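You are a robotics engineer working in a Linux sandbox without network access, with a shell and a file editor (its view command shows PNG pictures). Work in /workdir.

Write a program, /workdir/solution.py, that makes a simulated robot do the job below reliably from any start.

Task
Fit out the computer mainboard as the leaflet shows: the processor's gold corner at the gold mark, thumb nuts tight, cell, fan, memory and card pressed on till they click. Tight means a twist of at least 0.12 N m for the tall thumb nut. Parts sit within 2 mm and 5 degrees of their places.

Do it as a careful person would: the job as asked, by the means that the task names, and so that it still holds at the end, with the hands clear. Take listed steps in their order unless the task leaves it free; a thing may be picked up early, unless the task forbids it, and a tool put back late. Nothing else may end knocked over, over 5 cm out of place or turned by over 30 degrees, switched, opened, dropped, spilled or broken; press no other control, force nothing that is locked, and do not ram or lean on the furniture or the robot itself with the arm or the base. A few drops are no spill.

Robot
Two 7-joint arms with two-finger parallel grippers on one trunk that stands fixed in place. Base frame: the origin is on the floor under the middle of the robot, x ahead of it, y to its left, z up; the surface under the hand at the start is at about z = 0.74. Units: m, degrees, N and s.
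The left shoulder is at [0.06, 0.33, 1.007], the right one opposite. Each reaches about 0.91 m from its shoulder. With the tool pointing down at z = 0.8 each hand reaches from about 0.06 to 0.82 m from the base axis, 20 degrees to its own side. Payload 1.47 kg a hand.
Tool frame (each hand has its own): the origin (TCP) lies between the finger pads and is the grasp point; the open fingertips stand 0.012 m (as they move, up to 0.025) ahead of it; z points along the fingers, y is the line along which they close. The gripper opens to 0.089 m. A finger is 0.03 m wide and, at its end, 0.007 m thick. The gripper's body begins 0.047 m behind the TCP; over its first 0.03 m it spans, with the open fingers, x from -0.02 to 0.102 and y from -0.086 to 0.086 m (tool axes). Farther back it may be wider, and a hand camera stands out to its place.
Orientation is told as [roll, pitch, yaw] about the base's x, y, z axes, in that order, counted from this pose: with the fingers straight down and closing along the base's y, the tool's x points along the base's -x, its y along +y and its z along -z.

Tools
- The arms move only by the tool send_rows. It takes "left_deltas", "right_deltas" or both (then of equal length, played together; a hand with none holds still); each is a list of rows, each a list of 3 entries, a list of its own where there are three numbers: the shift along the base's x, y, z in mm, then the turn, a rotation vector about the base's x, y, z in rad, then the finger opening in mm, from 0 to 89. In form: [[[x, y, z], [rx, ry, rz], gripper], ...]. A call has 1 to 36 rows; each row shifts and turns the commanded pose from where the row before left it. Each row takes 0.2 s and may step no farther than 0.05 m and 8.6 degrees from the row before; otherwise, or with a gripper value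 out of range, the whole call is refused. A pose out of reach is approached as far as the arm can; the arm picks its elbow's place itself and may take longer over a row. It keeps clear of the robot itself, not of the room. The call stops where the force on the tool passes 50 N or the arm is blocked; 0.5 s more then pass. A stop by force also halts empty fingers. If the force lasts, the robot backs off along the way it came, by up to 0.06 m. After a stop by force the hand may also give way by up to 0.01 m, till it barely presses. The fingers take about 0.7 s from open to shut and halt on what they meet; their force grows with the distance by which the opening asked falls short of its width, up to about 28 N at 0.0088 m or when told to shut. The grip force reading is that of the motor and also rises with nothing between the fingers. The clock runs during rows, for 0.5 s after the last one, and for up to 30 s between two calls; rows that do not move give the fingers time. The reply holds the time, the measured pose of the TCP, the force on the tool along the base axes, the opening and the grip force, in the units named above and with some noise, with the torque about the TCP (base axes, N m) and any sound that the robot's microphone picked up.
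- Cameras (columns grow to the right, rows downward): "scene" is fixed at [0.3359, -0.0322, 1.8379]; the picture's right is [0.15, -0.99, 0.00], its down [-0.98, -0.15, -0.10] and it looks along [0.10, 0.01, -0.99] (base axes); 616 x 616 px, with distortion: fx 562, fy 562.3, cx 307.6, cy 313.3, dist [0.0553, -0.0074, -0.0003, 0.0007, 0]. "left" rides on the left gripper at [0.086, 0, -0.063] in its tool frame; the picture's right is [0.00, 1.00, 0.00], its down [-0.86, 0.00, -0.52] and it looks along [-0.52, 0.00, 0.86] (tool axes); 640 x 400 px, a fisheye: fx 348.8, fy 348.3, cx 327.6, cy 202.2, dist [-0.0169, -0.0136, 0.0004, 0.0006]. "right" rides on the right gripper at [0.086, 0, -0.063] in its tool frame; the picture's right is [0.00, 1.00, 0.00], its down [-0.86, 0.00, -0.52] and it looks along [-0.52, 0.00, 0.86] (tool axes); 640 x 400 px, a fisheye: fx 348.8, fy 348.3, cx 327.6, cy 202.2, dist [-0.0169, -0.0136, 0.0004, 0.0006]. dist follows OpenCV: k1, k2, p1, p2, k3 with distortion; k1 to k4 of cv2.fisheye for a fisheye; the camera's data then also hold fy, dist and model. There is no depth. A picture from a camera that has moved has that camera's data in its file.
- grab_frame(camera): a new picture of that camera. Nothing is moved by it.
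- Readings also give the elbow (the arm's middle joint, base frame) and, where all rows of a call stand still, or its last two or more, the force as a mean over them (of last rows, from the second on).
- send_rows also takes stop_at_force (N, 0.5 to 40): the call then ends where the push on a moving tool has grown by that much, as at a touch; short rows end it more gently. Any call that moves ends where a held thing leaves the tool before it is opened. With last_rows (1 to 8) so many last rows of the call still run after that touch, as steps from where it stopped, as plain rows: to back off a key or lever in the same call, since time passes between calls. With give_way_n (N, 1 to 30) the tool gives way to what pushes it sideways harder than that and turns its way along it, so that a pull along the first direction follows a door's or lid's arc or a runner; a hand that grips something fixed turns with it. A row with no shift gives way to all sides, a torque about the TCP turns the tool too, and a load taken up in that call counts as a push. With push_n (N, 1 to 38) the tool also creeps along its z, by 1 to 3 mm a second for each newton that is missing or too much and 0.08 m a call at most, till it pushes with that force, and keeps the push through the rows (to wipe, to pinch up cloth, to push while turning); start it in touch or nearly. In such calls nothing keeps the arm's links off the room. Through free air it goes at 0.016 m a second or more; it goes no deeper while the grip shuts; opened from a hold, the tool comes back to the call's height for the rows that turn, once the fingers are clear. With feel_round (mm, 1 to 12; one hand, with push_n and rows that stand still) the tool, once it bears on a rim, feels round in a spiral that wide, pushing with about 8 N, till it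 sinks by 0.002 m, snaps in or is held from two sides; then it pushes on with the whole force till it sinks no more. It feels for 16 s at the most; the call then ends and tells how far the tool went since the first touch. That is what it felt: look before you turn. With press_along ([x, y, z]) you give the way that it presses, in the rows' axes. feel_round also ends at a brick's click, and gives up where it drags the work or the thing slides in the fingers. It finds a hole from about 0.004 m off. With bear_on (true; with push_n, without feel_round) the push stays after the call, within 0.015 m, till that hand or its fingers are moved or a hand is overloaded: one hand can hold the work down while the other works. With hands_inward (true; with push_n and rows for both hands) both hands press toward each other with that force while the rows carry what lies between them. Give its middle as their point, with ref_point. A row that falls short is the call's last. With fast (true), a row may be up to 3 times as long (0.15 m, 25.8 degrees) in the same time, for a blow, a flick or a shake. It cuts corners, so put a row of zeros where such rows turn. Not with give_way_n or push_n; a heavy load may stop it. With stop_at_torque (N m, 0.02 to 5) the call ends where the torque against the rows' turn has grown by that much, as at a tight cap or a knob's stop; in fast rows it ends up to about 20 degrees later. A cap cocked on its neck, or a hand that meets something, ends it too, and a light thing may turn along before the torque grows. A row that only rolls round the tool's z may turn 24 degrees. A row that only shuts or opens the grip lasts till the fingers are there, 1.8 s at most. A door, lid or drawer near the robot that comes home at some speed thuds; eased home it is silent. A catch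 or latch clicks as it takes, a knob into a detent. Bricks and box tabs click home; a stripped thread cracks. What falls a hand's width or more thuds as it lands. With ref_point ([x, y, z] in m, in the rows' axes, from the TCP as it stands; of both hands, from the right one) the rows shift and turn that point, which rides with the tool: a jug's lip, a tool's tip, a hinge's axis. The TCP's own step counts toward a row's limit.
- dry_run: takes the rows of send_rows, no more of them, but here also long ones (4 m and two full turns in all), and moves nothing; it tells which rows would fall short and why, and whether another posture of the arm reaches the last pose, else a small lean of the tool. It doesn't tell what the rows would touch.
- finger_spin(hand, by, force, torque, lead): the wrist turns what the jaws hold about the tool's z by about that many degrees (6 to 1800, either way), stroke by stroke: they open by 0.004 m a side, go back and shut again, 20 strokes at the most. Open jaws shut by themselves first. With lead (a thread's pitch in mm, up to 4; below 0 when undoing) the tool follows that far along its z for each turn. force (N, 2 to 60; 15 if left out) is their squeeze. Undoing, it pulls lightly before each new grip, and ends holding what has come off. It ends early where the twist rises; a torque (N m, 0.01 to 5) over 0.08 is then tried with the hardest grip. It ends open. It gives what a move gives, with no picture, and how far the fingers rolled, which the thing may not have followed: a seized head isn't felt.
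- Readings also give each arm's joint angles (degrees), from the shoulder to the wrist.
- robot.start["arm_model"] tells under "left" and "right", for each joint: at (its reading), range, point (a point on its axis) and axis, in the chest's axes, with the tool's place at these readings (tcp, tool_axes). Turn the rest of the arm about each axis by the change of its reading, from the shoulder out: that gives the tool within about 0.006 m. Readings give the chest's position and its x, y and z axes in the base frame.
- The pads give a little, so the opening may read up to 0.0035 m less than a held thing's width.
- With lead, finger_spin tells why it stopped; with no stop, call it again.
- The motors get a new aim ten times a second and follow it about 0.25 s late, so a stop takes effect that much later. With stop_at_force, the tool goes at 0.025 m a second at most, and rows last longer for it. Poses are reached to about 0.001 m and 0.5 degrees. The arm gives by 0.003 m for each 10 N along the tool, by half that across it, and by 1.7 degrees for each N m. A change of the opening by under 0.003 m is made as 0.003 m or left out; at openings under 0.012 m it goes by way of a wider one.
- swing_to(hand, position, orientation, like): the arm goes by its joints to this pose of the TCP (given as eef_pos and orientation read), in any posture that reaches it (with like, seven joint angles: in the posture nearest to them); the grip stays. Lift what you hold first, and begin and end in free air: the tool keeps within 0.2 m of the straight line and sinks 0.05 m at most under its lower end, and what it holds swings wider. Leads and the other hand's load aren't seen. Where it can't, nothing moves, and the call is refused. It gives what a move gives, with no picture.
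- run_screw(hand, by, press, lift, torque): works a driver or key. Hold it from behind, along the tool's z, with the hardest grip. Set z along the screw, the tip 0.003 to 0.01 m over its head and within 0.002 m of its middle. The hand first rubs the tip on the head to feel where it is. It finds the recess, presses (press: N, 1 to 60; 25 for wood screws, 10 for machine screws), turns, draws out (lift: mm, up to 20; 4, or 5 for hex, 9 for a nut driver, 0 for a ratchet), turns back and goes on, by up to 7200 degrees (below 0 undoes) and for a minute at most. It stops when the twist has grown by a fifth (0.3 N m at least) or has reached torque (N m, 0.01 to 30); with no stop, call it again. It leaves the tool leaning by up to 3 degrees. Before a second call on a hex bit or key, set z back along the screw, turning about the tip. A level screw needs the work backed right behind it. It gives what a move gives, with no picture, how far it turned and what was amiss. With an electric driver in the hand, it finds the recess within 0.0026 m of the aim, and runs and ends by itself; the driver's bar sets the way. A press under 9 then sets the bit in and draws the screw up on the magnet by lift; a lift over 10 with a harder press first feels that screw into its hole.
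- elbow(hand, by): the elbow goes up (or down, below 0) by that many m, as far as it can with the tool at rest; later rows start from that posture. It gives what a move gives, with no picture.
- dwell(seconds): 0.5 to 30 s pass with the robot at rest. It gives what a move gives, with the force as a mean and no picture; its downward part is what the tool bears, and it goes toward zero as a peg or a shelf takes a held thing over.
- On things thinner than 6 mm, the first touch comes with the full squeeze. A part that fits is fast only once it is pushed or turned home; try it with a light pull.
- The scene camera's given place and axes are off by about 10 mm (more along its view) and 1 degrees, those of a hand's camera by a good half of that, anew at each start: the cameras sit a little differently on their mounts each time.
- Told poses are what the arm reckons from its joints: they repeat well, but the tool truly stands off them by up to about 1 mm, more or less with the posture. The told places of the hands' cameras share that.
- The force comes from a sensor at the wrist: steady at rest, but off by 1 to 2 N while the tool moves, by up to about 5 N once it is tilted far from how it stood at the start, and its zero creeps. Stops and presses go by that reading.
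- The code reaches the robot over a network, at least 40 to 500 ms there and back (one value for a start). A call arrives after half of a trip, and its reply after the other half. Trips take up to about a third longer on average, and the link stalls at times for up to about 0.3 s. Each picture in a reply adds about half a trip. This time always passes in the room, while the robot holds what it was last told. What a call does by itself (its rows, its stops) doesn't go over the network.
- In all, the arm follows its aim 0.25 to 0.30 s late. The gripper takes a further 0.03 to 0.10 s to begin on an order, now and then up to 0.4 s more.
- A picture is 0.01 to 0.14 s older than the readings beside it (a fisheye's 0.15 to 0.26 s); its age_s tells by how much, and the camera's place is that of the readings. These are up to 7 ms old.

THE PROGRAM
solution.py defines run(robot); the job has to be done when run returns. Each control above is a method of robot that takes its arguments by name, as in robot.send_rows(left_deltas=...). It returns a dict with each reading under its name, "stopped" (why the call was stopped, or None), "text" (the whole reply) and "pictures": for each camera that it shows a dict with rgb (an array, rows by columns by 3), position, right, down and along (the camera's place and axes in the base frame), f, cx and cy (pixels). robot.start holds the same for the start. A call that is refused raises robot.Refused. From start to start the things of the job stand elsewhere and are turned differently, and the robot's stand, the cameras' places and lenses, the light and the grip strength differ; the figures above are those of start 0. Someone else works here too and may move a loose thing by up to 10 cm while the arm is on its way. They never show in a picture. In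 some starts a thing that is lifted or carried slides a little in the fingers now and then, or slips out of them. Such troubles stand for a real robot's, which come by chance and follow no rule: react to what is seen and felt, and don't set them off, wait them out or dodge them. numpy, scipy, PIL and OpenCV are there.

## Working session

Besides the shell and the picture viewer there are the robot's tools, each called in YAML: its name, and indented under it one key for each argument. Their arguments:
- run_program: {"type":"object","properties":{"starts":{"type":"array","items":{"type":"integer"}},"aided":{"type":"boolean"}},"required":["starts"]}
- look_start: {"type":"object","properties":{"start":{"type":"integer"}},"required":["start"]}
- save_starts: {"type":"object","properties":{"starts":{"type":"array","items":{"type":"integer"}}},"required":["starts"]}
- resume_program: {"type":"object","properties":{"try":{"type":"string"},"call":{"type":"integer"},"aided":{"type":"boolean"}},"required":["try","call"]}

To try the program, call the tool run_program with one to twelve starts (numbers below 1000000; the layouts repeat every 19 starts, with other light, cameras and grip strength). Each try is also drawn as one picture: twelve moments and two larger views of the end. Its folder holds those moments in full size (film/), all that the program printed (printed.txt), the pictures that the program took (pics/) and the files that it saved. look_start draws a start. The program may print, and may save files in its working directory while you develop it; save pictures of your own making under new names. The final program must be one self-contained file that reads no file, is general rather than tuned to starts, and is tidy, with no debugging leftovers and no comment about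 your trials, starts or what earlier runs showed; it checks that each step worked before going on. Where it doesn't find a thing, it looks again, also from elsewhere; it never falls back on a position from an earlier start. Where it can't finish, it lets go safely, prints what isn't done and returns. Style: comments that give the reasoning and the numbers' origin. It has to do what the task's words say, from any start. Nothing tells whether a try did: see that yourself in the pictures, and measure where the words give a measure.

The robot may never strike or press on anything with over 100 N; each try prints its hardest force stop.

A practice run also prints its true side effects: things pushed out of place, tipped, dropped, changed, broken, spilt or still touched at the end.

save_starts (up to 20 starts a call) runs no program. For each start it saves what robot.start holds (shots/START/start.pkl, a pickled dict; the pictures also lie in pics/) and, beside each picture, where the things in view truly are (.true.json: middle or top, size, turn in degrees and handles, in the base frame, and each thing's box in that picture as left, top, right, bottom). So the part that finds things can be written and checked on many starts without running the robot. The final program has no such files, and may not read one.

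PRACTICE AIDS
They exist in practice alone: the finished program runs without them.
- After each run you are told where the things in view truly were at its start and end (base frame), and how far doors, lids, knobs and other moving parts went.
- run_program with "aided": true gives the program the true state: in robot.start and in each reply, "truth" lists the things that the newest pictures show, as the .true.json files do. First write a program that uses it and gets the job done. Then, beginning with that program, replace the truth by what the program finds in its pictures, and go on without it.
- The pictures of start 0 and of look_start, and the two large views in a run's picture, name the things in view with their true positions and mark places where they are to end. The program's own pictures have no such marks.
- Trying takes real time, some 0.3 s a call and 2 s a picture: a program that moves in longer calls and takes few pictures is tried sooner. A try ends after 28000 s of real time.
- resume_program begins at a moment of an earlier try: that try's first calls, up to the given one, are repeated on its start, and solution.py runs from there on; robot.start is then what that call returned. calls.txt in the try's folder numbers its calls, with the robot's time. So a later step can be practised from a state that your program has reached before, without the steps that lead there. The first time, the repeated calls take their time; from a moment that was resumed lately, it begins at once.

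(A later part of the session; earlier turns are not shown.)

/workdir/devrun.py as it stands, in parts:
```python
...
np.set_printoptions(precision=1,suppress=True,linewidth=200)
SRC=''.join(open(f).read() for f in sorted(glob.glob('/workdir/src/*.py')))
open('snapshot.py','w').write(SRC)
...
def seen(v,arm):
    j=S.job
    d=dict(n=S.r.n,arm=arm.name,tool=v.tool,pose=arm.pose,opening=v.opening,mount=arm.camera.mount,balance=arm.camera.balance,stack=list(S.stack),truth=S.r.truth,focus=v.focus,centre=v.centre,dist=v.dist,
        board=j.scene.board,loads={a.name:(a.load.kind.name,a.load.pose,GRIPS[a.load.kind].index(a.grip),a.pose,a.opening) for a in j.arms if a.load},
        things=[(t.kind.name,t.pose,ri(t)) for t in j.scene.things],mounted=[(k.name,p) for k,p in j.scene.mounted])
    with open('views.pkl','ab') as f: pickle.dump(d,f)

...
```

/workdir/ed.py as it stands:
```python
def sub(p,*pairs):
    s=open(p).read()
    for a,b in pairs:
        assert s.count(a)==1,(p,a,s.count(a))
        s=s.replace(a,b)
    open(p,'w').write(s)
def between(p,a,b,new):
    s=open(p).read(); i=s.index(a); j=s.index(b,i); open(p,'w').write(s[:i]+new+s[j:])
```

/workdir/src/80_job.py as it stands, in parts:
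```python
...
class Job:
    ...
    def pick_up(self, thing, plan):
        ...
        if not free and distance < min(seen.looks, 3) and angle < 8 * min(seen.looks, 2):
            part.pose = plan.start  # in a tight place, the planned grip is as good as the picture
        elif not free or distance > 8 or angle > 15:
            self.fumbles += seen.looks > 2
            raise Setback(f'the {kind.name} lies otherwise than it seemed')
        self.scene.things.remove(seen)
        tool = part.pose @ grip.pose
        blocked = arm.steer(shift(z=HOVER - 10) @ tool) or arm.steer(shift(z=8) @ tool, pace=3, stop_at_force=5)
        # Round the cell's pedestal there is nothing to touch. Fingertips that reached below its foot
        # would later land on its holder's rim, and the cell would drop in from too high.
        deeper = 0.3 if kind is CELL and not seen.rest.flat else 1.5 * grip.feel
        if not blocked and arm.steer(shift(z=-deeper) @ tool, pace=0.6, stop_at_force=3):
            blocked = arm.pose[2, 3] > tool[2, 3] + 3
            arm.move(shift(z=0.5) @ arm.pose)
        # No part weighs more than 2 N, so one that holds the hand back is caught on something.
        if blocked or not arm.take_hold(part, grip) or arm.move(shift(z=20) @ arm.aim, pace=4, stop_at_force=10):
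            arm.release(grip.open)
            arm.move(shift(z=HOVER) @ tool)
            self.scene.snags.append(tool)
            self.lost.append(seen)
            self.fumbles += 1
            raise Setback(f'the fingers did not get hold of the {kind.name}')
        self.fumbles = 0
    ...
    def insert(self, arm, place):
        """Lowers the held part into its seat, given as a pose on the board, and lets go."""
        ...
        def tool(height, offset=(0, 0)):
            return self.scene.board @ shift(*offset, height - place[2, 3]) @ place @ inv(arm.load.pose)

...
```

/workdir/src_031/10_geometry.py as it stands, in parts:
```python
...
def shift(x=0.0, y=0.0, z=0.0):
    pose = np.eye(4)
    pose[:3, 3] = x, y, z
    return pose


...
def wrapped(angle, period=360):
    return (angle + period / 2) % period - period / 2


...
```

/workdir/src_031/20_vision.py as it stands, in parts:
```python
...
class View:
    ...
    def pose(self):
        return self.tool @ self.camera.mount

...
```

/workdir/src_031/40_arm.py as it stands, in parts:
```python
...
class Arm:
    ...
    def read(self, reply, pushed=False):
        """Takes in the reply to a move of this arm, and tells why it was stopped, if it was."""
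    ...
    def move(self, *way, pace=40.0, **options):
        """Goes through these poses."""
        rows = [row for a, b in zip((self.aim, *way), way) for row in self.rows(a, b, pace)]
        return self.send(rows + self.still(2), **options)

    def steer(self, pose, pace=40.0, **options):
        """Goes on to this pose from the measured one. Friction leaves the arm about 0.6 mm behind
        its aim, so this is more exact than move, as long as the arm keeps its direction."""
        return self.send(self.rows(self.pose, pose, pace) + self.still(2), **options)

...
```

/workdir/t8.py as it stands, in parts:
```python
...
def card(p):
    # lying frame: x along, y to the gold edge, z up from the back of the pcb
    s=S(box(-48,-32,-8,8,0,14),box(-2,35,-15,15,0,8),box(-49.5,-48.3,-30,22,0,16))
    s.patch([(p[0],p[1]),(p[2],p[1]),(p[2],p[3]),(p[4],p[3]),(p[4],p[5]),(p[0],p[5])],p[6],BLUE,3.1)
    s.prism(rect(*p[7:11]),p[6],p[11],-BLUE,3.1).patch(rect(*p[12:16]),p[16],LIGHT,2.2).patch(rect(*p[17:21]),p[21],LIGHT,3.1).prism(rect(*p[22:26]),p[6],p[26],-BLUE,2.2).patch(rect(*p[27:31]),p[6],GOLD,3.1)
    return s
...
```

```bash
cd /workdir; python3 - <<'E'
from ed import sub
sub('src/80_job.py',
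('''        # Round the cell's pedestal there is nothing to touch. Fingertips that reached below its foot
        # would later land on its holder's rim, and the cell would drop in from too high.
        deeper = 0.3 if kind is CELL and not seen.rest.flat else 1.5 * grip.feel
        if not blocked and arm.steer(shift(z=-deeper) @ tool, pace=0.6, stop_at_force=3):
            blocked = arm.pose[2, 3] > tool[2, 3] + 3
            arm.move(shift(z=0.5) @ arm.pose)
''','''        # Round the cell's pedestal there is nothing to touch, so the fingertips go to its foot by the
        # readings. Any lower, they would land on its holder's rim and drop it in from too high.
        perched = kind is CELL and not seen.rest.flat
        if not blocked and arm.steer(shift(z=-0.3 if perched else -1.5 * grip.feel) @ tool, pace=0.6, stop_at_force=3):
            blocked = arm.pose[2, 3] > tool[2, 3] + 3
            arm.move(shift(z=0.5) @ arm.pose)
        elif not blocked and perched and arm.pose[2, 3] > tool[2, 3] - 0.4:
            arm.steer(shift(z=-0.6) @ arm.pose, stop_at_force=3)
'''))
E
cat src/10_geometry.py src/45_calibrate.py
```

```text
import contextlib
import copy
import functools
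import itertools
import re

import cv2
import numpy as np
from numpy.linalg import inv, norm
from scipy.optimize import least_squares
from scipy.spatial.transform import Rotation

# ---------------------------------------------------------------------------
# Poses: 4 x 4 matrices, in mm; angles in degrees
# ---------------------------------------------------------------------------

UP = np.array([0.0, 0.0, 1.0])


def shift(x=0.0, y=0.0, z=0.0):
    pose = np.eye(4)
    pose[:3, 3] = x, y, z
    return pose


def turn(x=0.0, y=0.0, z=0.0):
    """The turn with this rotation vector."""
    pose = np.eye(4)
    pose[:3, :3] = cv2.Rodrigues(np.radians([x, y, z], dtype=float))[0]
    return pose


def over(height):
    """The turn that puts a thing of this height on its head."""
    return shift(z=height) @ turn(x=180)


def step(six):
    return shift(*six[:3]) @ turn(*six[3:6])


def apply(pose, points):
    return np.asarray(points, float) @ pose[:3, :3].T + pose[:3, 3]


def place_of(pose):
    return pose[:3, 3].copy()


def yaw_of(pose):
    return np.degrees(np.arctan2(pose[1, 0], pose[0, 0]))


def tilt_of(pose):
    """How far the pose's z stands from the vertical."""
    return np.degrees(np.arccos(np.clip(pose[2, 2], -1, 1)))


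def turn_between(a, b):
    """The rotation vector (rad, base axes) that takes the axes of a to those of b."""
    return Rotation.from_matrix(b[:3, :3] @ a[:3, :3].T).as_rotvec()


def apart(a, b):
    """The distance and the angle between two poses."""
    return norm(a[:3, 3] - b[:3, 3]), np.degrees(norm(turn_between(a, b)))


def wrapped(angle, period=360):
    return (angle + period / 2) % period - period / 2


def unit(vectors):
    vectors = np.asarray(vectors, float)
    return vectors / np.maximum(norm(vectors, axis=-1, keepdims=True), 1e-9)


def box(x0, x1, y0, y1, z0, z1):
    return np.array([[x0, y0, z0], [x1, y1, z1]], float)


def opposite(corners):
    """A box turned half round the z axis."""
    return np.sort(corners * [-1, -1, 1], axis=0)


def disc(radius, z0, z1):
    """Three boxes that make up a cylinder, to within 4 % of its radius."""
    return [box(-a, a, -b, b, z0, z1) for a, b in radius * np.array([(0.96, 0.4), (0.73, 0.73), (0.4, 0.96)])]


def hidden(points, eye, boxes):
    """Which points have one of the boxes between them and the eye (all in the boxes' frame)."""
    if not len(boxes):
        return np.zeros(len(points), bool)
    ray = eye - points
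    ray[np.abs(ray) < 1e-6] = 1e-6
    cuts = (np.asarray(boxes)[:, :, None] - points) / ray
    enters, leaves = cuts.min(1).max(-1), cuts.max(1).min(-1)
    return ((enters < leaves) & (leaves > 0) & (enters < 1)).any(0)


def solids(pose, boxes):
    """Boxes at a pose (or at many) as rows of their middle, their three axes and their half sizes."""
    boxes, pose = np.asarray(boxes, float), np.asarray(pose)[..., None, :, :]
    axes = np.swapaxes(pose[..., :3, :3], -1, -2)
    middle = pose[..., :3, 3] + np.einsum('...k,...kj->...j', boxes.mean(1), axes)
    parts = middle, axes[..., 0, :], axes[..., 1, :], axes[..., 2, :], (boxes[:, 1] - boxes[:, 0]) / 2
    return np.stack(np.broadcast_arrays(*parts), -2)


def heights(rows):
    """The lowest and the highest point of each of these solids."""
    half = np.sum(np.abs(rows[:, 1:4, 2]) * rows[:, 4], -1)
    return rows[:, 0, 2] - half, rows[:, 0, 2] + half


def gaps(a, b, far=40.0):
    """The room between each solid of a and each of b: the widest gap along any of their 15
    separating axes. It is negative where they overlap, and is not worked out beyond far."""
    shape, a = a.shape[:-2], a.reshape(-1, 5, 3)
    between = b[:, 0] - a[:, None, 0]
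    outside = np.abs(np.einsum('abj,bkj->abk', between, b[:, 1:4])) - b[:, 4]
    near = np.nonzero(outside.max(-1) < far + norm(a[:, None, 4], axis=-1))
    a, b = a[near[0]], b[near[1]]
    crossed = np.cross(a[:, 1:4, None], b[:, None, 1:4]).reshape(-1, 9, 3)
    axes = np.concatenate([a[:, 1:4], b[:, 1:4], unit(crossed + 1e-6)], 1)
    widths = sum(np.abs(axes @ (s[:, 1:4] * s[:, 4, :, None]).transpose(0, 2, 1)).sum(-1) for s in (a, b))
    room = np.full(between.shape[:2], far)
    room[near] = np.minimum((np.abs(np.einsum('nkj,nj->nk', axes, between[near])) - widths).max(1, initial=-np.inf), far)
    return room.reshape(*shape, -1)




# ---------------------------------------------------------------------------
# Finding the board, and calibrating the hand cameras on it
# ---------------------------------------------------------------------------

LOOKING_DOWN = 31.0  # the lean at which a hand camera looks straight down


def overhead(x, y, z, yaw=0.0):
    """The tool's pose that has the camera here, looking straight down."""
    axes = hand(yaw, LOOKING_DOWN)
    return shift(*(np.array([x, y, z]) - place_of(axes @ STATED_MOUNT))) @ axes


def board_in(view):
    """The board's pose as this picture alone tells it, or None. It is the largest green thing."""
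    grid = lattice(250, 950, -450, 550, 3)
    colours, shown = view.plan(at_height(grid, TABLE_Z + TRAY))
    green = shown & (colours @ GREEN > 0.06 * (colours.mean(-1) + 20))
    green = cv2.morphologyEx(green.astype(np.uint8), cv2.MORPH_CLOSE, np.ones((7, 7), np.uint8))
    count, labels, sizes, _ = cv2.connectedComponentsWithStats(green)
    if count < 2:
        return None
    middle, _, angle = cv2.minAreaRect(grid[labels == 1 + sizes[1:, 4].argmax()].astype(np.float32))
    fits = [refine(BOARD, [view], shift(*middle, TABLE_Z + TRAY) @ turn(z=angle + 90 * quarter), [8, 8, 15, 1, 1, 4],
                   (12, 8, 5, 3, 2)) for quarter in range(4)]
    pose, agreement = max(fits, key=lambda fit: fit[1])
    return pose if agreement > 0.45 else None


def board_near(view, pose, radius):
    """The board's pose in a picture whose camera may be off by this radius, or None."""
    offsets = lattice(-radius, radius, -radius, radius, 2).reshape(-1, 2)
    best = offsets[np.argsort(-sweep(BOARD, view, pose, offsets, 2.5))[[0, 4, 12]]]
    fits = [refine(BOARD, [view], shift(*offset) @ pose, [4, 4, 8, 1, 1, 2], (10, 6, 4, 3, 2)) for offset in best]
    pose, agreement = max(fits, key=lambda fit: fit[1])
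    return pose if agreement > 0.45 else None


def hand_and_eye(sightings, board):
    """The mount and the board's level pose that explain these pairs of a tool pose and the
    board's pose in the camera's frame."""
    corners = at_height(np.array(square(0, 0, 80), float), 0.0)

    def misses(x):
        mount, pose = STATED_MOUNT @ step(x[:6]), board @ step([*x[6:9], 0, 0, x[9]])
        return np.concatenate([(apply(tool @ mount @ seen, corners) - apply(pose, corners)).ravel()
                               for tool, seen in sightings] + [x[:3] / 8, x[3:6] / 0.8])

    x = least_squares(misses, np.zeros(10), loss='soft_l1').x
    return STATED_MOUNT @ step(x[:6]), board @ step([*x[6:9], 0, 0, x[9]])


def polish(camera, views, board):
    """Fits the camera's mount and the board's place on the table to the edges in all these pictures."""
    mount = camera.mount

    def flat(x):
        return board @ step([*x[6:9], 0, 0, x[9]])

    sightings = [(view, BOARD, lambda x, tool=view.tool: inv(tool @ mount @ step(x[:6])) @ flat(x)) for view in views]
    x, counts = adjust(sightings, [3, 3, 3, 0.5, 0.5, 0.5, 3, 3, 0, 1], (6, 4, 3, 2))
    camera.mount = mount @ step(x[:6])
    return flat(x), share(counts)


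def levelled(board):
    """The board's pose, put flat on the table."""
    return shift(*board[:2, 3], TABLE_Z + TRAY) @ turn(z=yaw_of(board))


def colour_balance(views, board):
    """The gains that make the rim of the board's steel tray the slightly bluish grey that it is."""
    rim = [place for along in range(-90, 91, 6) for side in (-102, 102) for place in ((along, side), (side, along))]
    rim = apply(board, at_height(np.array(rim, float), -9.0))
    colour = np.median(np.concatenate([view.colours(rim) for view in views]), 0)
    return np.float32(colour.mean() / colour * [0.98, 0.99, 1.03])


def bare_spots(views, board):
    """Places on the table before the board, those with the plainest surroundings first."""
    grid = at_height(lattice(-260, -100, -140, 140, 2) + board[:2, 3], TABLE_Z)
    clutter = np.inf
    for view in views:
        colours, shown = view.plan(grid)
        edges = norm(cv2.morphologyEx(colours, cv2.MORPH_GRADIENT, np.ones((3, 3))), axis=-1)
        edges = np.where(shown, edges, 1000).astype(np.float32)
        clutter = np.minimum(clutter, cv2.dilate(edges, np.ones((33, 33)), borderValue=1000))
    return grid[::8, ::8].reshape(-1, 3)[np.argsort(clutter[::8, ::8].ravel())]
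```

```bash
cd /workdir; cat src/20_vision.py; sed -n 272,281p src/80_job.py
```

```text
# ---------------------------------------------------------------------------
# Seeing: edge models, fitted to the pictures of the hand cameras
# ---------------------------------------------------------------------------

# How the inside of an outline differs from what lies round it, as weights of red, green
# and blue. The hues sum to zero, so shade and shadow don't count. ANY takes every change.
LIGHT, DARK = unit([1, 1, 1]), unit([-1, -1, -1])
GREEN, GOLD = unit([-1, 1, 0]), unit([1, 0, -1])
BLUE, RED = unit([-1, 0, 1]), unit([2, -1, -1])
ANY = np.zeros(3)


def rect(x0, x1, y0, y1):
    return [(x0, y0), (x1, y0), (x1, y1), (x0, y1)]


def square(x, y, half):
    return rect(x - half, x + half, y - half, y + half)


def circle(x, y, radius, sides=24):
    angles = np.arange(sides) * 2 * np.pi / sides
    return np.c_[np.cos(angles), np.sin(angles)] * radius * 1.004 + (x, y)


class Shape:
    """A thing as short pieces of edge, and as boxes that hide edges and stand in the way."""

    def __init__(self, *boxes):
        self.boxes = list(boxes)
        # A piece: place, direction, outward direction, its two faces' normals, contrast.
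        self.pieces = np.zeros((0, 6, 3))

    def edge(self, a, b, outward, face, other_face, contrast, spacing):
        a, b = np.asarray(a, float), np.asarray(b, float)
        count = max(1, round(norm(b - a) / spacing))
        pieces = np.tile(np.array([a, unit(b - a), unit(outward), face, other_face, contrast]), (count, 1, 1))
        pieces[:, 0] += (np.arange(count)[:, None] + 0.5) / count * (b - a)
        self.pieces = np.concatenate([self.pieces, pieces])
        return self

    def patch(self, outline, z, contrast, spacing=2.0):
        """A flat mark that faces +z. Outlines run anticlockwise."""
        for a, b in zip(outline, np.roll(outline, -1, 0)):
            side = unit([b[1] - a[1], a[0] - b[0], 0])
            self.edge([*a, z], [*b, z], side, UP, np.zeros(3), contrast, spacing)
        return self

    def prism(self, outline, z0, z1, contrast, spacing=2.0):
        """A body of one colour; only its silhouette is looked for."""
        following = np.roll(outline, -1, 0)
        sides = [unit([b[1] - a[1], a[0] - b[0], 0]) for a, b in zip(outline, following)]
        for a, b, side, before in zip(outline, following, sides, np.roll(sides, 1, 0)):
            self.edge([*a, z1], [*b, z1], side + UP, UP, side, contrast, spacing)
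            self.edge([*a, z0], [*b, z0], side - UP, -UP, side, contrast, spacing)
            if z1 - z0 > 2 * spacing:
                self.edge([*a, z0], [*a, z1], side + before, before, side, contrast, spacing)
        return self

    def add(self, other, pose):
        """Takes in another shape, put at this pose."""
        pieces = other.pieces.copy()
        pieces[:, :5] = pieces[:, :5] @ pose[:3, :3].T
        pieces[:, 0] += pose[:3, 3]
        self.pieces = np.concatenate([self.pieces, pieces])
        for corners in other.boxes:
            corners = apply(pose, list(itertools.product(*corners.T)))
            self.boxes.append(np.array([corners.min(0), corners.max(0)]))
        return self

    def seen_from(self, eye):
        """The pieces that show as an outline: one of their faces is turned to the eye, one not.
        A flat mark that is seen nearly edge-on is left out, as it would match any line."""
        first, second = np.einsum('nkj,nj->kn', self.pieces[:, 3:5], unit(eye - self.pieces[:, 0]))
        pieces = self.pieces[np.where(self.pieces[:, 4].any(-1), (first > 0) != (second > 0), first > 0.15)]
        # The boxes are shrunk a little so that they don't hide their own edges.
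        shrunk = [b + np.minimum(0.7, (b[1] - b[0]) / 2.5) * [[1], [-1]] for b in self.boxes]
        return pieces[~hidden(pieces[:, 0], eye, shrunk)]


def tip_z(opening):
    """How far the fingertips stand ahead of the TCP. They swing on 55 mm links, which gives
    the stated 12 mm when open and 25 mm at the most."""
    return np.sqrt(55.0 ** 2 - (opening / 2 - 8.9) ** 2) - 30.04


# Points all over a cube, for the lens bends a box's edges.
CUBE = np.array(list(itertools.product(np.linspace(-1, 1, 5), repeat=3)))


class View:
    """A picture of a hand camera, with the tool's pose and the opening at that moment."""

    def __init__(self, picture, tool, opening, camera):
        self.tool, self.opening, self.camera = tool, opening, camera
        self.raw, self.original = picture['rgb'], self
        self.changed = None  # a mask, if only what has changed since an earlier picture is of interest
        self.blank = np.zeros(self.raw.shape[:2], np.uint8)
        self.focus = np.array([picture['f'], picture.get('fy', picture['f'])])
        self.centre = np.array([picture['cx'], picture['cy']])
        self.dist = np.asarray(picture['dist'], float)[:4]
        self.size = np.array(self.raw.shape[1::-1])
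        tip, half = tip_z(opening), opening / 2
        finger = [box(-17, 17, half - 1.5, half + 11, -30, tip + 1.5), box(-20, 20, half - 5, half + 30, -60, tip - 36)]
        self.fingers = finger + [opposite(b) for b in finger]

    @property
    def pose(self):
        return self.tool @ self.camera.mount

    def without(self, things, margin=2.5):
        """The same view with these things blanked out, lest their edges be taken for another's."""
        view = copy.copy(self)
        view.blank = self.blank.copy()
        for solid in (solid for thing in things for solid in thing.solids):
            hull = self.pixels(apply(inv(self.pose), solid[0] + (CUBE * (solid[4] + margin)) @ solid[1:4]))
            cv2.fillConvexPoly(view.blank, cv2.convexHull(np.int32(hull)), 1)
        return view

    def since(self, earlier, z):
        """The same view, in which only what is new counts. The earlier one is from nearly the
        same place; the two are laid over each other for things at about this height."""
        grid = np.float32(np.indices(self.size)).T
        lens = np.c_[np.diag([*self.focus, 1])[:, :2], [*self.centre, 1]]
        rays = at_height(cv2.fisheye.undistortPoints(grid.reshape(-1, 1, 2), lens, self.dist).reshape(grid.shape), 1.0)
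        points = rays * (z - self.pose[2, 3]) / (rays @ self.pose[2, :3])[..., None]
        before = earlier.pixels(apply(inv(earlier.pose) @ self.pose, points))
        # The arm may sway by a pixel, and fine fins flicker from picture to picture.
        now, then = self.sample(grid, 1.6), np.array([earlier.sample(before + slip, 1.6) for slip in circle(0, 0, 1.3, 6)])
        grain = np.minimum(*(cv2.blur(norm(view.sample(at) - view.sample(at, 1.6), axis=-1), (7, 7))
                             for view, at in ((self, grid), (earlier, before))))
        change = norm(now - np.clip(now, then.min(0), then.max(0)), axis=-1) > 0.14 * (now.mean(-1) + 20) + 2 * grain
        view = copy.copy(self)
        view.changed = cv2.dilate(np.float32(cv2.blur(np.float32(change), (7, 7)) > 0.55), np.ones((7, 7)))
        return view

    def is_new(self, pixels):
        """1 where these pixels show something that counts, else 0."""
        return 1.0 if self.changed is None else cv2.remap(self.changed, np.float32(pixels), None, cv2.INTER_NEAREST)

    def pixels(self, points):
        """Points in the camera's frame to pixels (the fisheye model of OpenCV)."""
        off_axis = np.hypot(points[..., 0], points[..., 1])
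        angle = np.minimum(np.arctan2(off_axis, points[..., 2]), 1.4)
        bent = angle * np.polyval([*self.dist[::-1], 1], angle ** 2)
        return points[..., :2] * (bent / np.maximum(off_axis, 1e-9))[..., None] * self.focus + self.centre

    def shows(self, points, margin=4, fingers=True):
        """Which points (camera frame) lie in the picture, not blanked out nor behind a finger."""
        pixels = self.pixels(points)
        # The lens leaves the picture's corners black, from a radius of about 1.03 f on.
        inside = ((pixels > margin) & (pixels < self.size - 1 - margin)).all(-1)
        inside &= norm((pixels - self.centre) / self.focus, axis=-1) < 1.0
        inside &= self.blank[tuple(np.int32(np.clip(pixels, 0, self.size - 1)).T[::-1])] == 0
        if fingers:
            mount = self.camera.mount
            inside &= ~hidden(apply(mount, points), place_of(mount), self.fingers)
        return inside

    def sample(self, pixels, blur=0.7):
        picture = smoothed(self.original, blur, tuple(self.camera.balance))
        return cv2.remap(picture, pixels.astype(np.float32), None, cv2.INTER_LINEAR, None, cv2.BORDER_REPLICATE)

    def colours(self, points):
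        """The colours at those of the points (base frame) that the picture shows."""
        points = apply(inv(self.pose), points)
        points = points[self.shows(points)]
        return self.sample(self.pixels(points)[None])[0] if len(points) else np.zeros((0, 3))

    def plan(self, grid):
        """The picture laid onto a grid of points (base frame), and where it shows them."""
        points = apply(inv(self.pose), grid)
        return self.sample(self.pixels(points)), self.shows(points.reshape(-1, 3)).reshape(grid.shape[:2])

    def outline(self, shape, relative):
        """The visible pieces of a shape at this pose in the camera's frame: the pieces, their
        pixels, and their outward normals in the picture."""
        return self.trace(shape.seen_from(place_of(inv(relative))), relative)

    def trace(self, pieces, relative):
        pieces = pieces[self.shows(apply(relative, pieces[:, 0]))]
        here, ahead, outside = (self.pixels(apply(relative, pieces[:, 0] + 0.2 * d))
                                for d in (0, pieces[:, 1], pieces[:, 2]))
        normal = unit(ahead - here)[:, ::-1] * [1, -1]
        normal *= np.sign(np.sum(normal * (outside - here), 1))[:, None]
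        return pieces, here, normal

    def edges_near(self, pieces, pixels, normal, reach):
        """For each piece the offset (px, along its normal) and the strength of the best edge."""
        offsets = np.arange(-reach - 2, reach + 3)
        line = pixels[:, None] + offsets[:, None] * normal[:, None]
        across = normal[:, None, ::-1] * [1, -1]
        profile = sum(self.sample(line + k * across) for k in (-1, 0, 1)) / 3
        strength = contrast_of(profile[:, :-2], profile[:, 2:], pieces[:, None, 5], relative=False)
        brightness = profile.mean((1, 2))[:, None] + 40
        before, middle, after = strength[:, :-2], strength[:, 1:-1], strength[:, 2:]
        peak = ((middle >= before) & (middle > after)) * self.is_new(line[:, 2:-2])
        # Among clear edges the nearest wins; a faint one must be much nearer.
        merit = peak * np.clip(middle / brightness, 0, 0.3) ** 0.5 * np.exp(-0.5 * (offsets[2:-2] / (0.7 * reach)) ** 2)
        # Bright metal has highlights just inside its outline, so of its edges the outermost wins.
        farther_out = np.maximum.accumulate((middle * peak)[:, ::-1], 1)[:, ::-1]
        farther_out = np.c_[farther_out[:, 1:], np.zeros(len(pieces))] * ~pieces[:, 5].any(-1)[:, None]
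        merit /= 1 + np.clip(farther_out / brightness / CLEAR_EDGE, 0, 1.5) ** 2 / 2
        best = np.arange(len(pieces)), merit.argmax(1)
        curve = np.minimum(before[best] - 2 * middle[best] + after[best], -1e-6)
        fine = np.clip(0.5 * (before[best] - after[best]) / curve, -0.5, 0.5)
        return offsets[2:-2][best[1]] + fine, (middle * peak / brightness)[best]


@functools.lru_cache(maxsize=8)
def smoothed(view, blur, balance):
    return cv2.GaussianBlur(view.raw * np.float32(balance), (0, 0), blur)


def contrast_of(inside, outside, weights, relative=True):
    change = inside - outside
    contrast = np.where(weights.any(-1), np.einsum('...j,...j', change, weights),
                        0.8 * np.sqrt(np.einsum('...j,...j', change, change)))
    return contrast / (np.einsum('...j->...', inside + outside) / 6 + 40) if relative else contrast


CLEAR_EDGE = 0.06  # relative contrast over 2 px; grain and the mats' shading stay under half of it


def adjust(sightings, spread, reaches=(8, 5, 3, 2)):
    """Finds the unknowns that lay model edges best on picture edges.

    A sighting is (view, shape, relative), where relative(unknowns) is the shape's pose in the
    camera's frame. The unknowns start at zero and are expected within their spread.
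    Returns them, and for each sighting the count of visible pieces and of those that match.
    """
    spread = np.asarray(spread, float)
    x = np.zeros(len(spread))
    free = np.flatnonzero(spread)
    for reach in reaches:
        found = []
        for view, shape, relative in sightings:
            pieces, pixels, normal = view.outline(shape, relative(x))
            if len(pieces):
                offset, strength = view.edges_near(pieces, pixels, normal, reach)
                found.append((view, relative, pieces[:, 0], pixels + offset[:, None] * normal, normal, strength))
        if not found:
            return x, np.zeros((len(sightings), 2))

        def misses(x):
            return np.concatenate([np.sum((view.pixels(apply(relative(x), points)) - edge) * normal, 1)
                                   for view, relative, points, edge, normal, _ in found])

        strength = np.concatenate([f[5] for f in found])
        trust = np.clip(strength / CLEAR_EDGE - 0.5, 0, 1)
        miss = misses(x)
        slopes = np.stack([(misses(x + 0.01 * np.eye(len(x))[i]) - miss) / 0.01 for i in free], 1)
        # Neighbouring pieces err together, so each counts as if good to about 2 px.
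        prior, change = 4 / spread[free] ** 2, np.zeros(len(free))
        for scale in np.geomspace(reach, 0.2 * reach + 0.1, 6):
            weight = trust / (1 + ((miss + slopes @ change) / scale) ** 2) ** 1.5
            change = np.linalg.solve(slopes.T @ (slopes * weight[:, None]) + np.diag(prior),
                                     -slopes.T @ (weight * miss) - prior * x[free])
        x[free] += change
    return x, np.array([matches(view, shape, relative(x)) for view, shape, relative in sightings])


def matches(view, shape, relative):
    """The count of the shape's visible pieces, and of those with a clear edge within a pixel."""
    pieces, pixels, normal = view.outline(shape, relative)
    if not len(pieces):
        return 0, 0
    offset, strength = view.edges_near(pieces, pixels, normal, 2)
    return len(pieces), np.sum(np.clip(strength / CLEAR_EDGE - 0.5, 0, 1) * np.clip(2 - 1.4 * np.abs(offset), 0, 1))


def share(counts):
    """The share of matching pieces; a handful of them proves nothing."""
    visible, matching = np.sum(counts, 0)
    return matching / max(visible, 25)


def refine(shape, views, pose, spread, reaches=(8, 5, 3, 2)):
    """The best pose near this one, and its share of matching edges. The spread (three shifts,
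    three turns) counts along the base's axes, round the pose's origin."""
    origin = shift(*place_of(pose))
    axes = inv(origin) @ pose
    sightings = [(view, shape, lambda x, before=inv(view.pose) @ origin: before @ step(x) @ axes) for view in views]
    x, counts = adjust(sightings, spread, reaches)
    return origin @ step(x) @ axes, share(counts)


def sweep(shape, view, pose, offsets, slack):
    """How well the shape's outline fits (1 at best) at this pose moved by each of the level
    offsets. An edge may be off by about the slack (mm)."""
    to_camera = inv(view.pose)
    whole = shape.seen_from(apply(inv(pose), place_of(view.pose)))
    whole = whole[np.linspace(0, len(whole) - 1, min(len(whole), 80)).astype(int)]
    pieces, pixels, normal = view.trace(whole, to_camera @ pose)
    if len(pieces) < 8:
        return np.zeros(len(offsets))
    # Over a few centimetres the pixels follow the offsets in proportion.
    points = apply(to_camera @ pose, pieces[:, 0])
    slopes = np.array([view.pixels(points + to_camera[:3, k]) - pixels for k in (0, 1)])
    moved = pixels + np.tensordot(offsets, slopes, 1)
    reach = max(1.3, slack * np.median(norm(slopes, axis=-1)))
    blur = max(0.7, round(reach) / 2)
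    core, inside, outside, beyond = (view.sample(moved + k * reach * normal, blur) for k in (-2, -1, 1, 2.5))
    fit = contrast_of(inside, outside, pieces[:, 5]) / (2 * CLEAR_EDGE)
    # Bright metal mirrors the ground along its flanks, so its core counts too. And as an edge of
    # any colour is found all over clutter, it needs plain ground beyond it.
    plain = ~pieces[:, 5].any(-1)
    core, clutter = (contrast_of(c[:, plain], outside[:, plain], ANY) / (2 * CLEAR_EDGE) for c in (core, beyond))
    fit[:, plain] = np.clip(np.maximum(core, fit[:, plain]) - clutter + 0.2, 0, 1)
    return (np.clip(fit, -0.5, 1) * view.is_new(moved)).sum(1) / max(len(pieces), 0.7 * len(whole))


def lattice(x0, x1, y0, y1, pitch):
    return np.stack(np.meshgrid(np.arange(x0, x1 + 1e-6, pitch), np.arange(y0, y1 + 1e-6, pitch), indexing='ij'), -1)


def at_height(places, z):
    return np.concatenate([places, np.broadcast_to(z, places.shape[:-1])[..., None]], -1)



    def sight_load(self, arm, own, foreign=None):
        """Brings the held thing's pose in the hand up to date, from this hand's picture and perhaps
        one of the other's. Returns the thing's pose as that other arm reckons it, since the two
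        differ by about a millimetre."""
        shape, pads = arm.load.kind.shape, shift(z=tip_z(arm.grip.width) - 4)
        foreign = foreign and foreign.without([arm], 0)

        def fit(x, z, pitch):
            def in_tool(change):
```

```bash
cd /workdir; cat > src/00_about.py <<'E'
"""Fits out the mainboard in the leaflet's order: processor, cell, four spacers, heat sink, four
thumb nuts, fan, two memory sticks and card.

The hand cameras are first calibrated on the board, and heights on the table by touch. Everything
is then found by fitting edge models to their pictures. For each part a plan is sought: one hand
takes it and fits it, or hands it to the other, or lays it down at a better place. The part is
looked at again just before it is taken and while it is held, and it is lowered till it touches.
A click, the twist or a picture then has to show that it is home. A part that has been moved, has
slipped or has not gone in is looked for and fitted anew.
"""
E
cat > build.py <<'E'
import glob,re,ast,sys
text='\n\n\n'.join(open(f).read().strip('\n') for f in sorted(glob.glob('/workdir/src/*.py')))+'\n'
text=text.replace('"""\n\n\nimport','"""\nimport',1)
tree=ast.parse(text)
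names=[n.name for n in ast.walk(tree) if isinstance(n,(ast.FunctionDef,ast.ClassDef))]
names+=[t.id for n in tree.body if isinstance(n,ast.Assign) for x in n.targets for t in ast.walk(x) if isinstance(t,ast.Name)]
print('unused:',[n for n in names if len(re.findall(r'\b%s\b'%n,text))<2])
print('longest line',max(map(len,text.split('\n'))),'lines',text.count('\n'),'over 120:',sum(len(l)>120 for l in text.split('\n')))
if len(sys.argv)>1: open(sys.argv[1],'w').write(text)
E
cat > wrapper.py <<'E'
import sys; sys.path.insert(0,'/workdir')
from devrun import run
E
python3 build.py; grep -n 'wrapped' *.py | head; python3 -m pyflakes --version 2>&1 | head -1
```

```text
unused: ['wrapped']
longest line 150 lines 2149 over 120: 46
main.py:69:def wrapped(angle, period=360):
python3.13: No module named pyflakes
```

```bash
cd /workdir; python3 - <<'E'
from ed import sub
sub('src/10_geometry.py',('''def wrapped(angle, period=360):
    return (angle + period / 2) % period - period / 2


''',''))
E
awk 'length>120 {print FILENAME":"FNR": "$0}' src/*.py
```

```text
src/10_geometry.py:126:     room[near] = np.minimum((np.abs(np.einsum('nkj,nj->nk', axes, between[near])) - widths).max(1, initial=-np.inf), far)
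src/20_vision.py:129:         now, then = self.sample(grid, 1.6), np.array([earlier.sample(before + slip, 1.6) for slip in circle(0, 0, 1.3, 6)])
src/30_models.py:92:     shape.prism(rect(-3.4, 3.4, -63.5, 51.6), 7.7, 33.3, RED, 4).prism(rect(-3.5, 3.5, 51.6, 63.6), 7.7, 33.5, LIGHT, 1.5)
src/30_models.py:99:     bodies = box(-9.6, 26.2, -48.2, -20.3, 0, 8.5), box(-55.7, -37.9, -39.2, -22.1, 0, 13.1), box(-57.3, -55.8, -62, -10, -1.3, 15.4)
src/30_models.py:102:     flat.prism(rect(-9.6, 26.2, -48.2, -20.3), 0.8, 8.5, -BLUE, 3).prism(rect(-29.7, -18.1, -26, -16.4), 0.8, 2.4, -BLUE)
src/30_models.py:133:     for a, b, outward in [((0, 210), (0, -210), (-1, 0)), ((0, 210), (150, 210), (0, 1)), ((0, -210), (150, -210), (0, -1))]:
src/40_arm.py:73:             change = np.linalg.solve(slopes @ slopes.transpose(0, 2, 1) + 100 * np.eye(5), slopes @ miss[..., None])[..., 0]
src/40_arm.py:132:             if arm.load and (arm.opening < arm.grip.width - 4.5 or arm is self and 'left the tool' in str(reply['stopped'])):
src/40_arm.py:170:         poses = [shift(*(by * inward + max(0, z - pose[2, 3]) * UP)) @ pose for by in (0, 10, 25, 50, 90, -30, -70, -120)]
src/40_arm.py:186:                 self.aim = shift(*place_of(self.aim) + travel) @ turn(*np.degrees(rotation)) @ shift(*-place_of(self.aim)) @ self.aim
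src/40_arm.py:207:         way = [about @ shift(z=rise * part) @ turn(z=angle * part) @ inv(about) @ self.aim for part in np.linspace(0, 1, count + 1)]
src/40_arm.py:208:         rows = [[(place_of(b) - place_of(a)).tolist(), [0, 0, np.radians(angle / count)], self.jaws] for a, b in zip(way, way[1:])]
src/40_arm.py:216:             reply = self.robot.swing_to(hand=self.name, position=((place_of(pose) + self.too_high * UP) / 1000).tolist(),
src/50_search.py:34:     def __init__(self, name, shape, rests, symmetry, slack, window, hue=None, density=0.1, share=0.35, toppled=(), ends=()):
src/50_search.py:91: PROCESSOR = Kind('processor', processor_shape(), [Rest()], 360, 2.5, 45, (GREEN, 0.12), toppled=[Rest(over(4.4), (0, 90))])
src/50_search.py:93:             toppled=[Rest(over(3.2), ROUND), *(Rest(on_side(z, 3.2, slant), wobble=12, leaning=True) for z, slant in ((7.6, 40), (10, 72)))])
src/50_search.py:97: NUT = Kind('thumb nut', nut_shape(), [Rest(NUT_LYING, wobble=6), Rest(yaws=ROUND, wobble=2)], 15, 2.3, 18, density=0.3, share=0.42,
src/50_search.py:99: FAN = Kind('fan', fan_shape(), [Rest(yaws=(0, 90))], 90, 3, 25, (BLUE, 0.25), toppled=[Rest(over(15), (0, 90)), Rest(on_side(28, 15))])
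src/50_search.py:102: CARD = Kind('card', card_shape(), [Rest(CARD_FACE_UP, wobble=5), Rest(CARD_FACE_DOWN, wobble=5)], 360, 3.5, 35, (BLUE, 0.25))
src/50_search.py:164:     pose, _ = refine(kind.shape, eyes, pose, [8, 8, lift, rest.wobble, rest.wobble, 10], (int(4 + 2 * kind.slack), 5, 3, 2))
src/50_search.py:183:         for _, guess in sorted((scored for scored in rough if scored[1].rest is rest), key=lambda scored: -scored[0])[:200]:
src/50_search.py:195:             nudged = [Thing(kind, shift(*nudge) @ found.pose, found.rest) for nudge in circle(0, 0, size * kind.slack, 6)]
src/50_search.py:206:         middle, ring = (view.colours(apply(face, at_height(circle(0, 0, radius, 8), 3.2))).mean(-1) for radius in (0.5, 6.5))
src/60_grips.py:58:     CELL: [*pinches(shift(z=0.7), [0], LEANS[:2], 20, 2.7, feel=True), *pinches(shift(z=0.3), [0], LEANS[2:5], 20, 2.7, use=SHIFT, feel=True),
src/60_grips.py:59:            *pinches(shift(3, 0, -2.5), [0], LEANS[4:], 20, 2.7, use=SHIFT), *pinches(over(2.7), [0], LEANS[:1], 20, 2.7, use=OFFER),
src/60_grips.py:60:            *(grip for slant in range(30, 91, 15) for grip in pinches(shift(z=1.6) @ turn(y=-slant) @ shift(z=-3.5), ALONG_X, [0], 20, 5, use=SHIFT))],
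src/60_grips.py:63:              *(grip for grip in pinches(shift(z=-10.5) @ ON_SIDE @ shift(z=-4), ALONG_X, LEANS[:1], 12, 10, 10, OFFER) if grip.use == OFFER),
src/60_grips.py:75:           *(grip for frame in (over(12), shift(z=7.5) @ ON_SIDE @ shift(z=6)) for grip in pinches(frame, ALONG_X, LEANS[:3], 55.8, 12, 16, OFFER))],
src/60_grips.py:81:               for grip in pinches(shift(0, y, 16.75) @ side @ shift(z=-2.4), ALONG_Y, LEANS[:3], 33.5, 5.8, 12, use, feel=True))],
src/60_grips.py:92: FINGERTIPS = [Grip(shift(z=3.2) @ hand(0, lean) @ shift(15 * (lean > 0), 0, -tip_z(0)), 0, 0, FIT, lean, False) for lean in LEANS[:3]]
src/70_plan.py:76:     cost[upright] = np.where(barred | np.isnan(stretched), np.inf, stretched + wound_up + tight + 15 * np.abs(tools[:, 2, 1]))
src/70_plan.py:99:     between = gaps(solids(holds, gripper(hold.open, hold.width)), solids(offer.pose, gripper(offer.open, offer.width)), 10)
src/70_plan.py:163:         cost = effort(arm, shift(z=4) @ poses @ inv(arm.load.pose), gripper(arm.grip.open, arm.grip.width), scene.solids())
src/70_plan.py:196:                 down = effort(arm, np.array([shift(z=0.5) @ goal @ grip.pose]), gripper(grip.open, grip.width), obstacles)[0]
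src/70_plan.py:223:         for yaw, opening, z in itertools.product(ALL_ROUND, (0, 40, WIDE_OPEN), (bottom + 1.5, (bottom + top) / 2, top - 2.5)):
src/70_plan.py:225:             tool = shift(*thing.middle[:2], z) @ hand(bearing + yaw) @ shift(0, -(opening / 2 + 3.5) * (opening > 0), -tip_z(opening))
src/80_job.py:138:                 self.travel(arm, shift(*place, TABLE_Z + TRAY + 95) @ hand(np.degrees(np.arctan2(out[1], out[0])) + yaw))
src/80_job.py:193:         return self.note(best_of(search(kind, kind.propped, views, level(TABLE_Z + height), known, centre, radius) for height in PERCHES))
src/80_job.py:231:         self.travel(arm, next((pose for pose in beside if arm.reaches(pose)[0] and self.room(arm, [pose])[0] > 10), hover))
src/80_job.py:245:             seen = search(kind, kind.propped, views, level(thing.foot[2]), alike_ones, thing.foot, CLOSE_BY, thing, older)
src/80_job.py:248:         lately = share([matches(view, kind.shape, inv(view.pose) @ seen.pose) for view in seen.views[:2]]) if seen else 0
src/80_job.py:286:                 sightings.append((foreign, shape, lambda change: inv(foreign.pose) @ shift(*change[6:]) @ arm.pose @ in_tool(change)))
src/80_job.py:348:         raise Unfinished(f'the {kind.name} lies where neither hand can take it' if parts else f'no {kind.name} was found')
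src/80_job.py:538:             stopped = arm.orbit(axis, -angle, -sinking, int(np.ceil(angle / pace)), stop_at_torque=0.2 if stops else 0.1)
src/80_job.py:546:             arm.orbit(arm.aim if upright else axis, angle, sinking, int(np.ceil(abs(angle) / (22.5 if upright else 7.5) + 1e-3)))
src/80_job.py:562:                 riding = max(refine(kind.shape, [view], wanted @ turn(z=side) @ shift(1.5, 0, 1.2) @ turn(y=-4) @ turn(z=-side),
```

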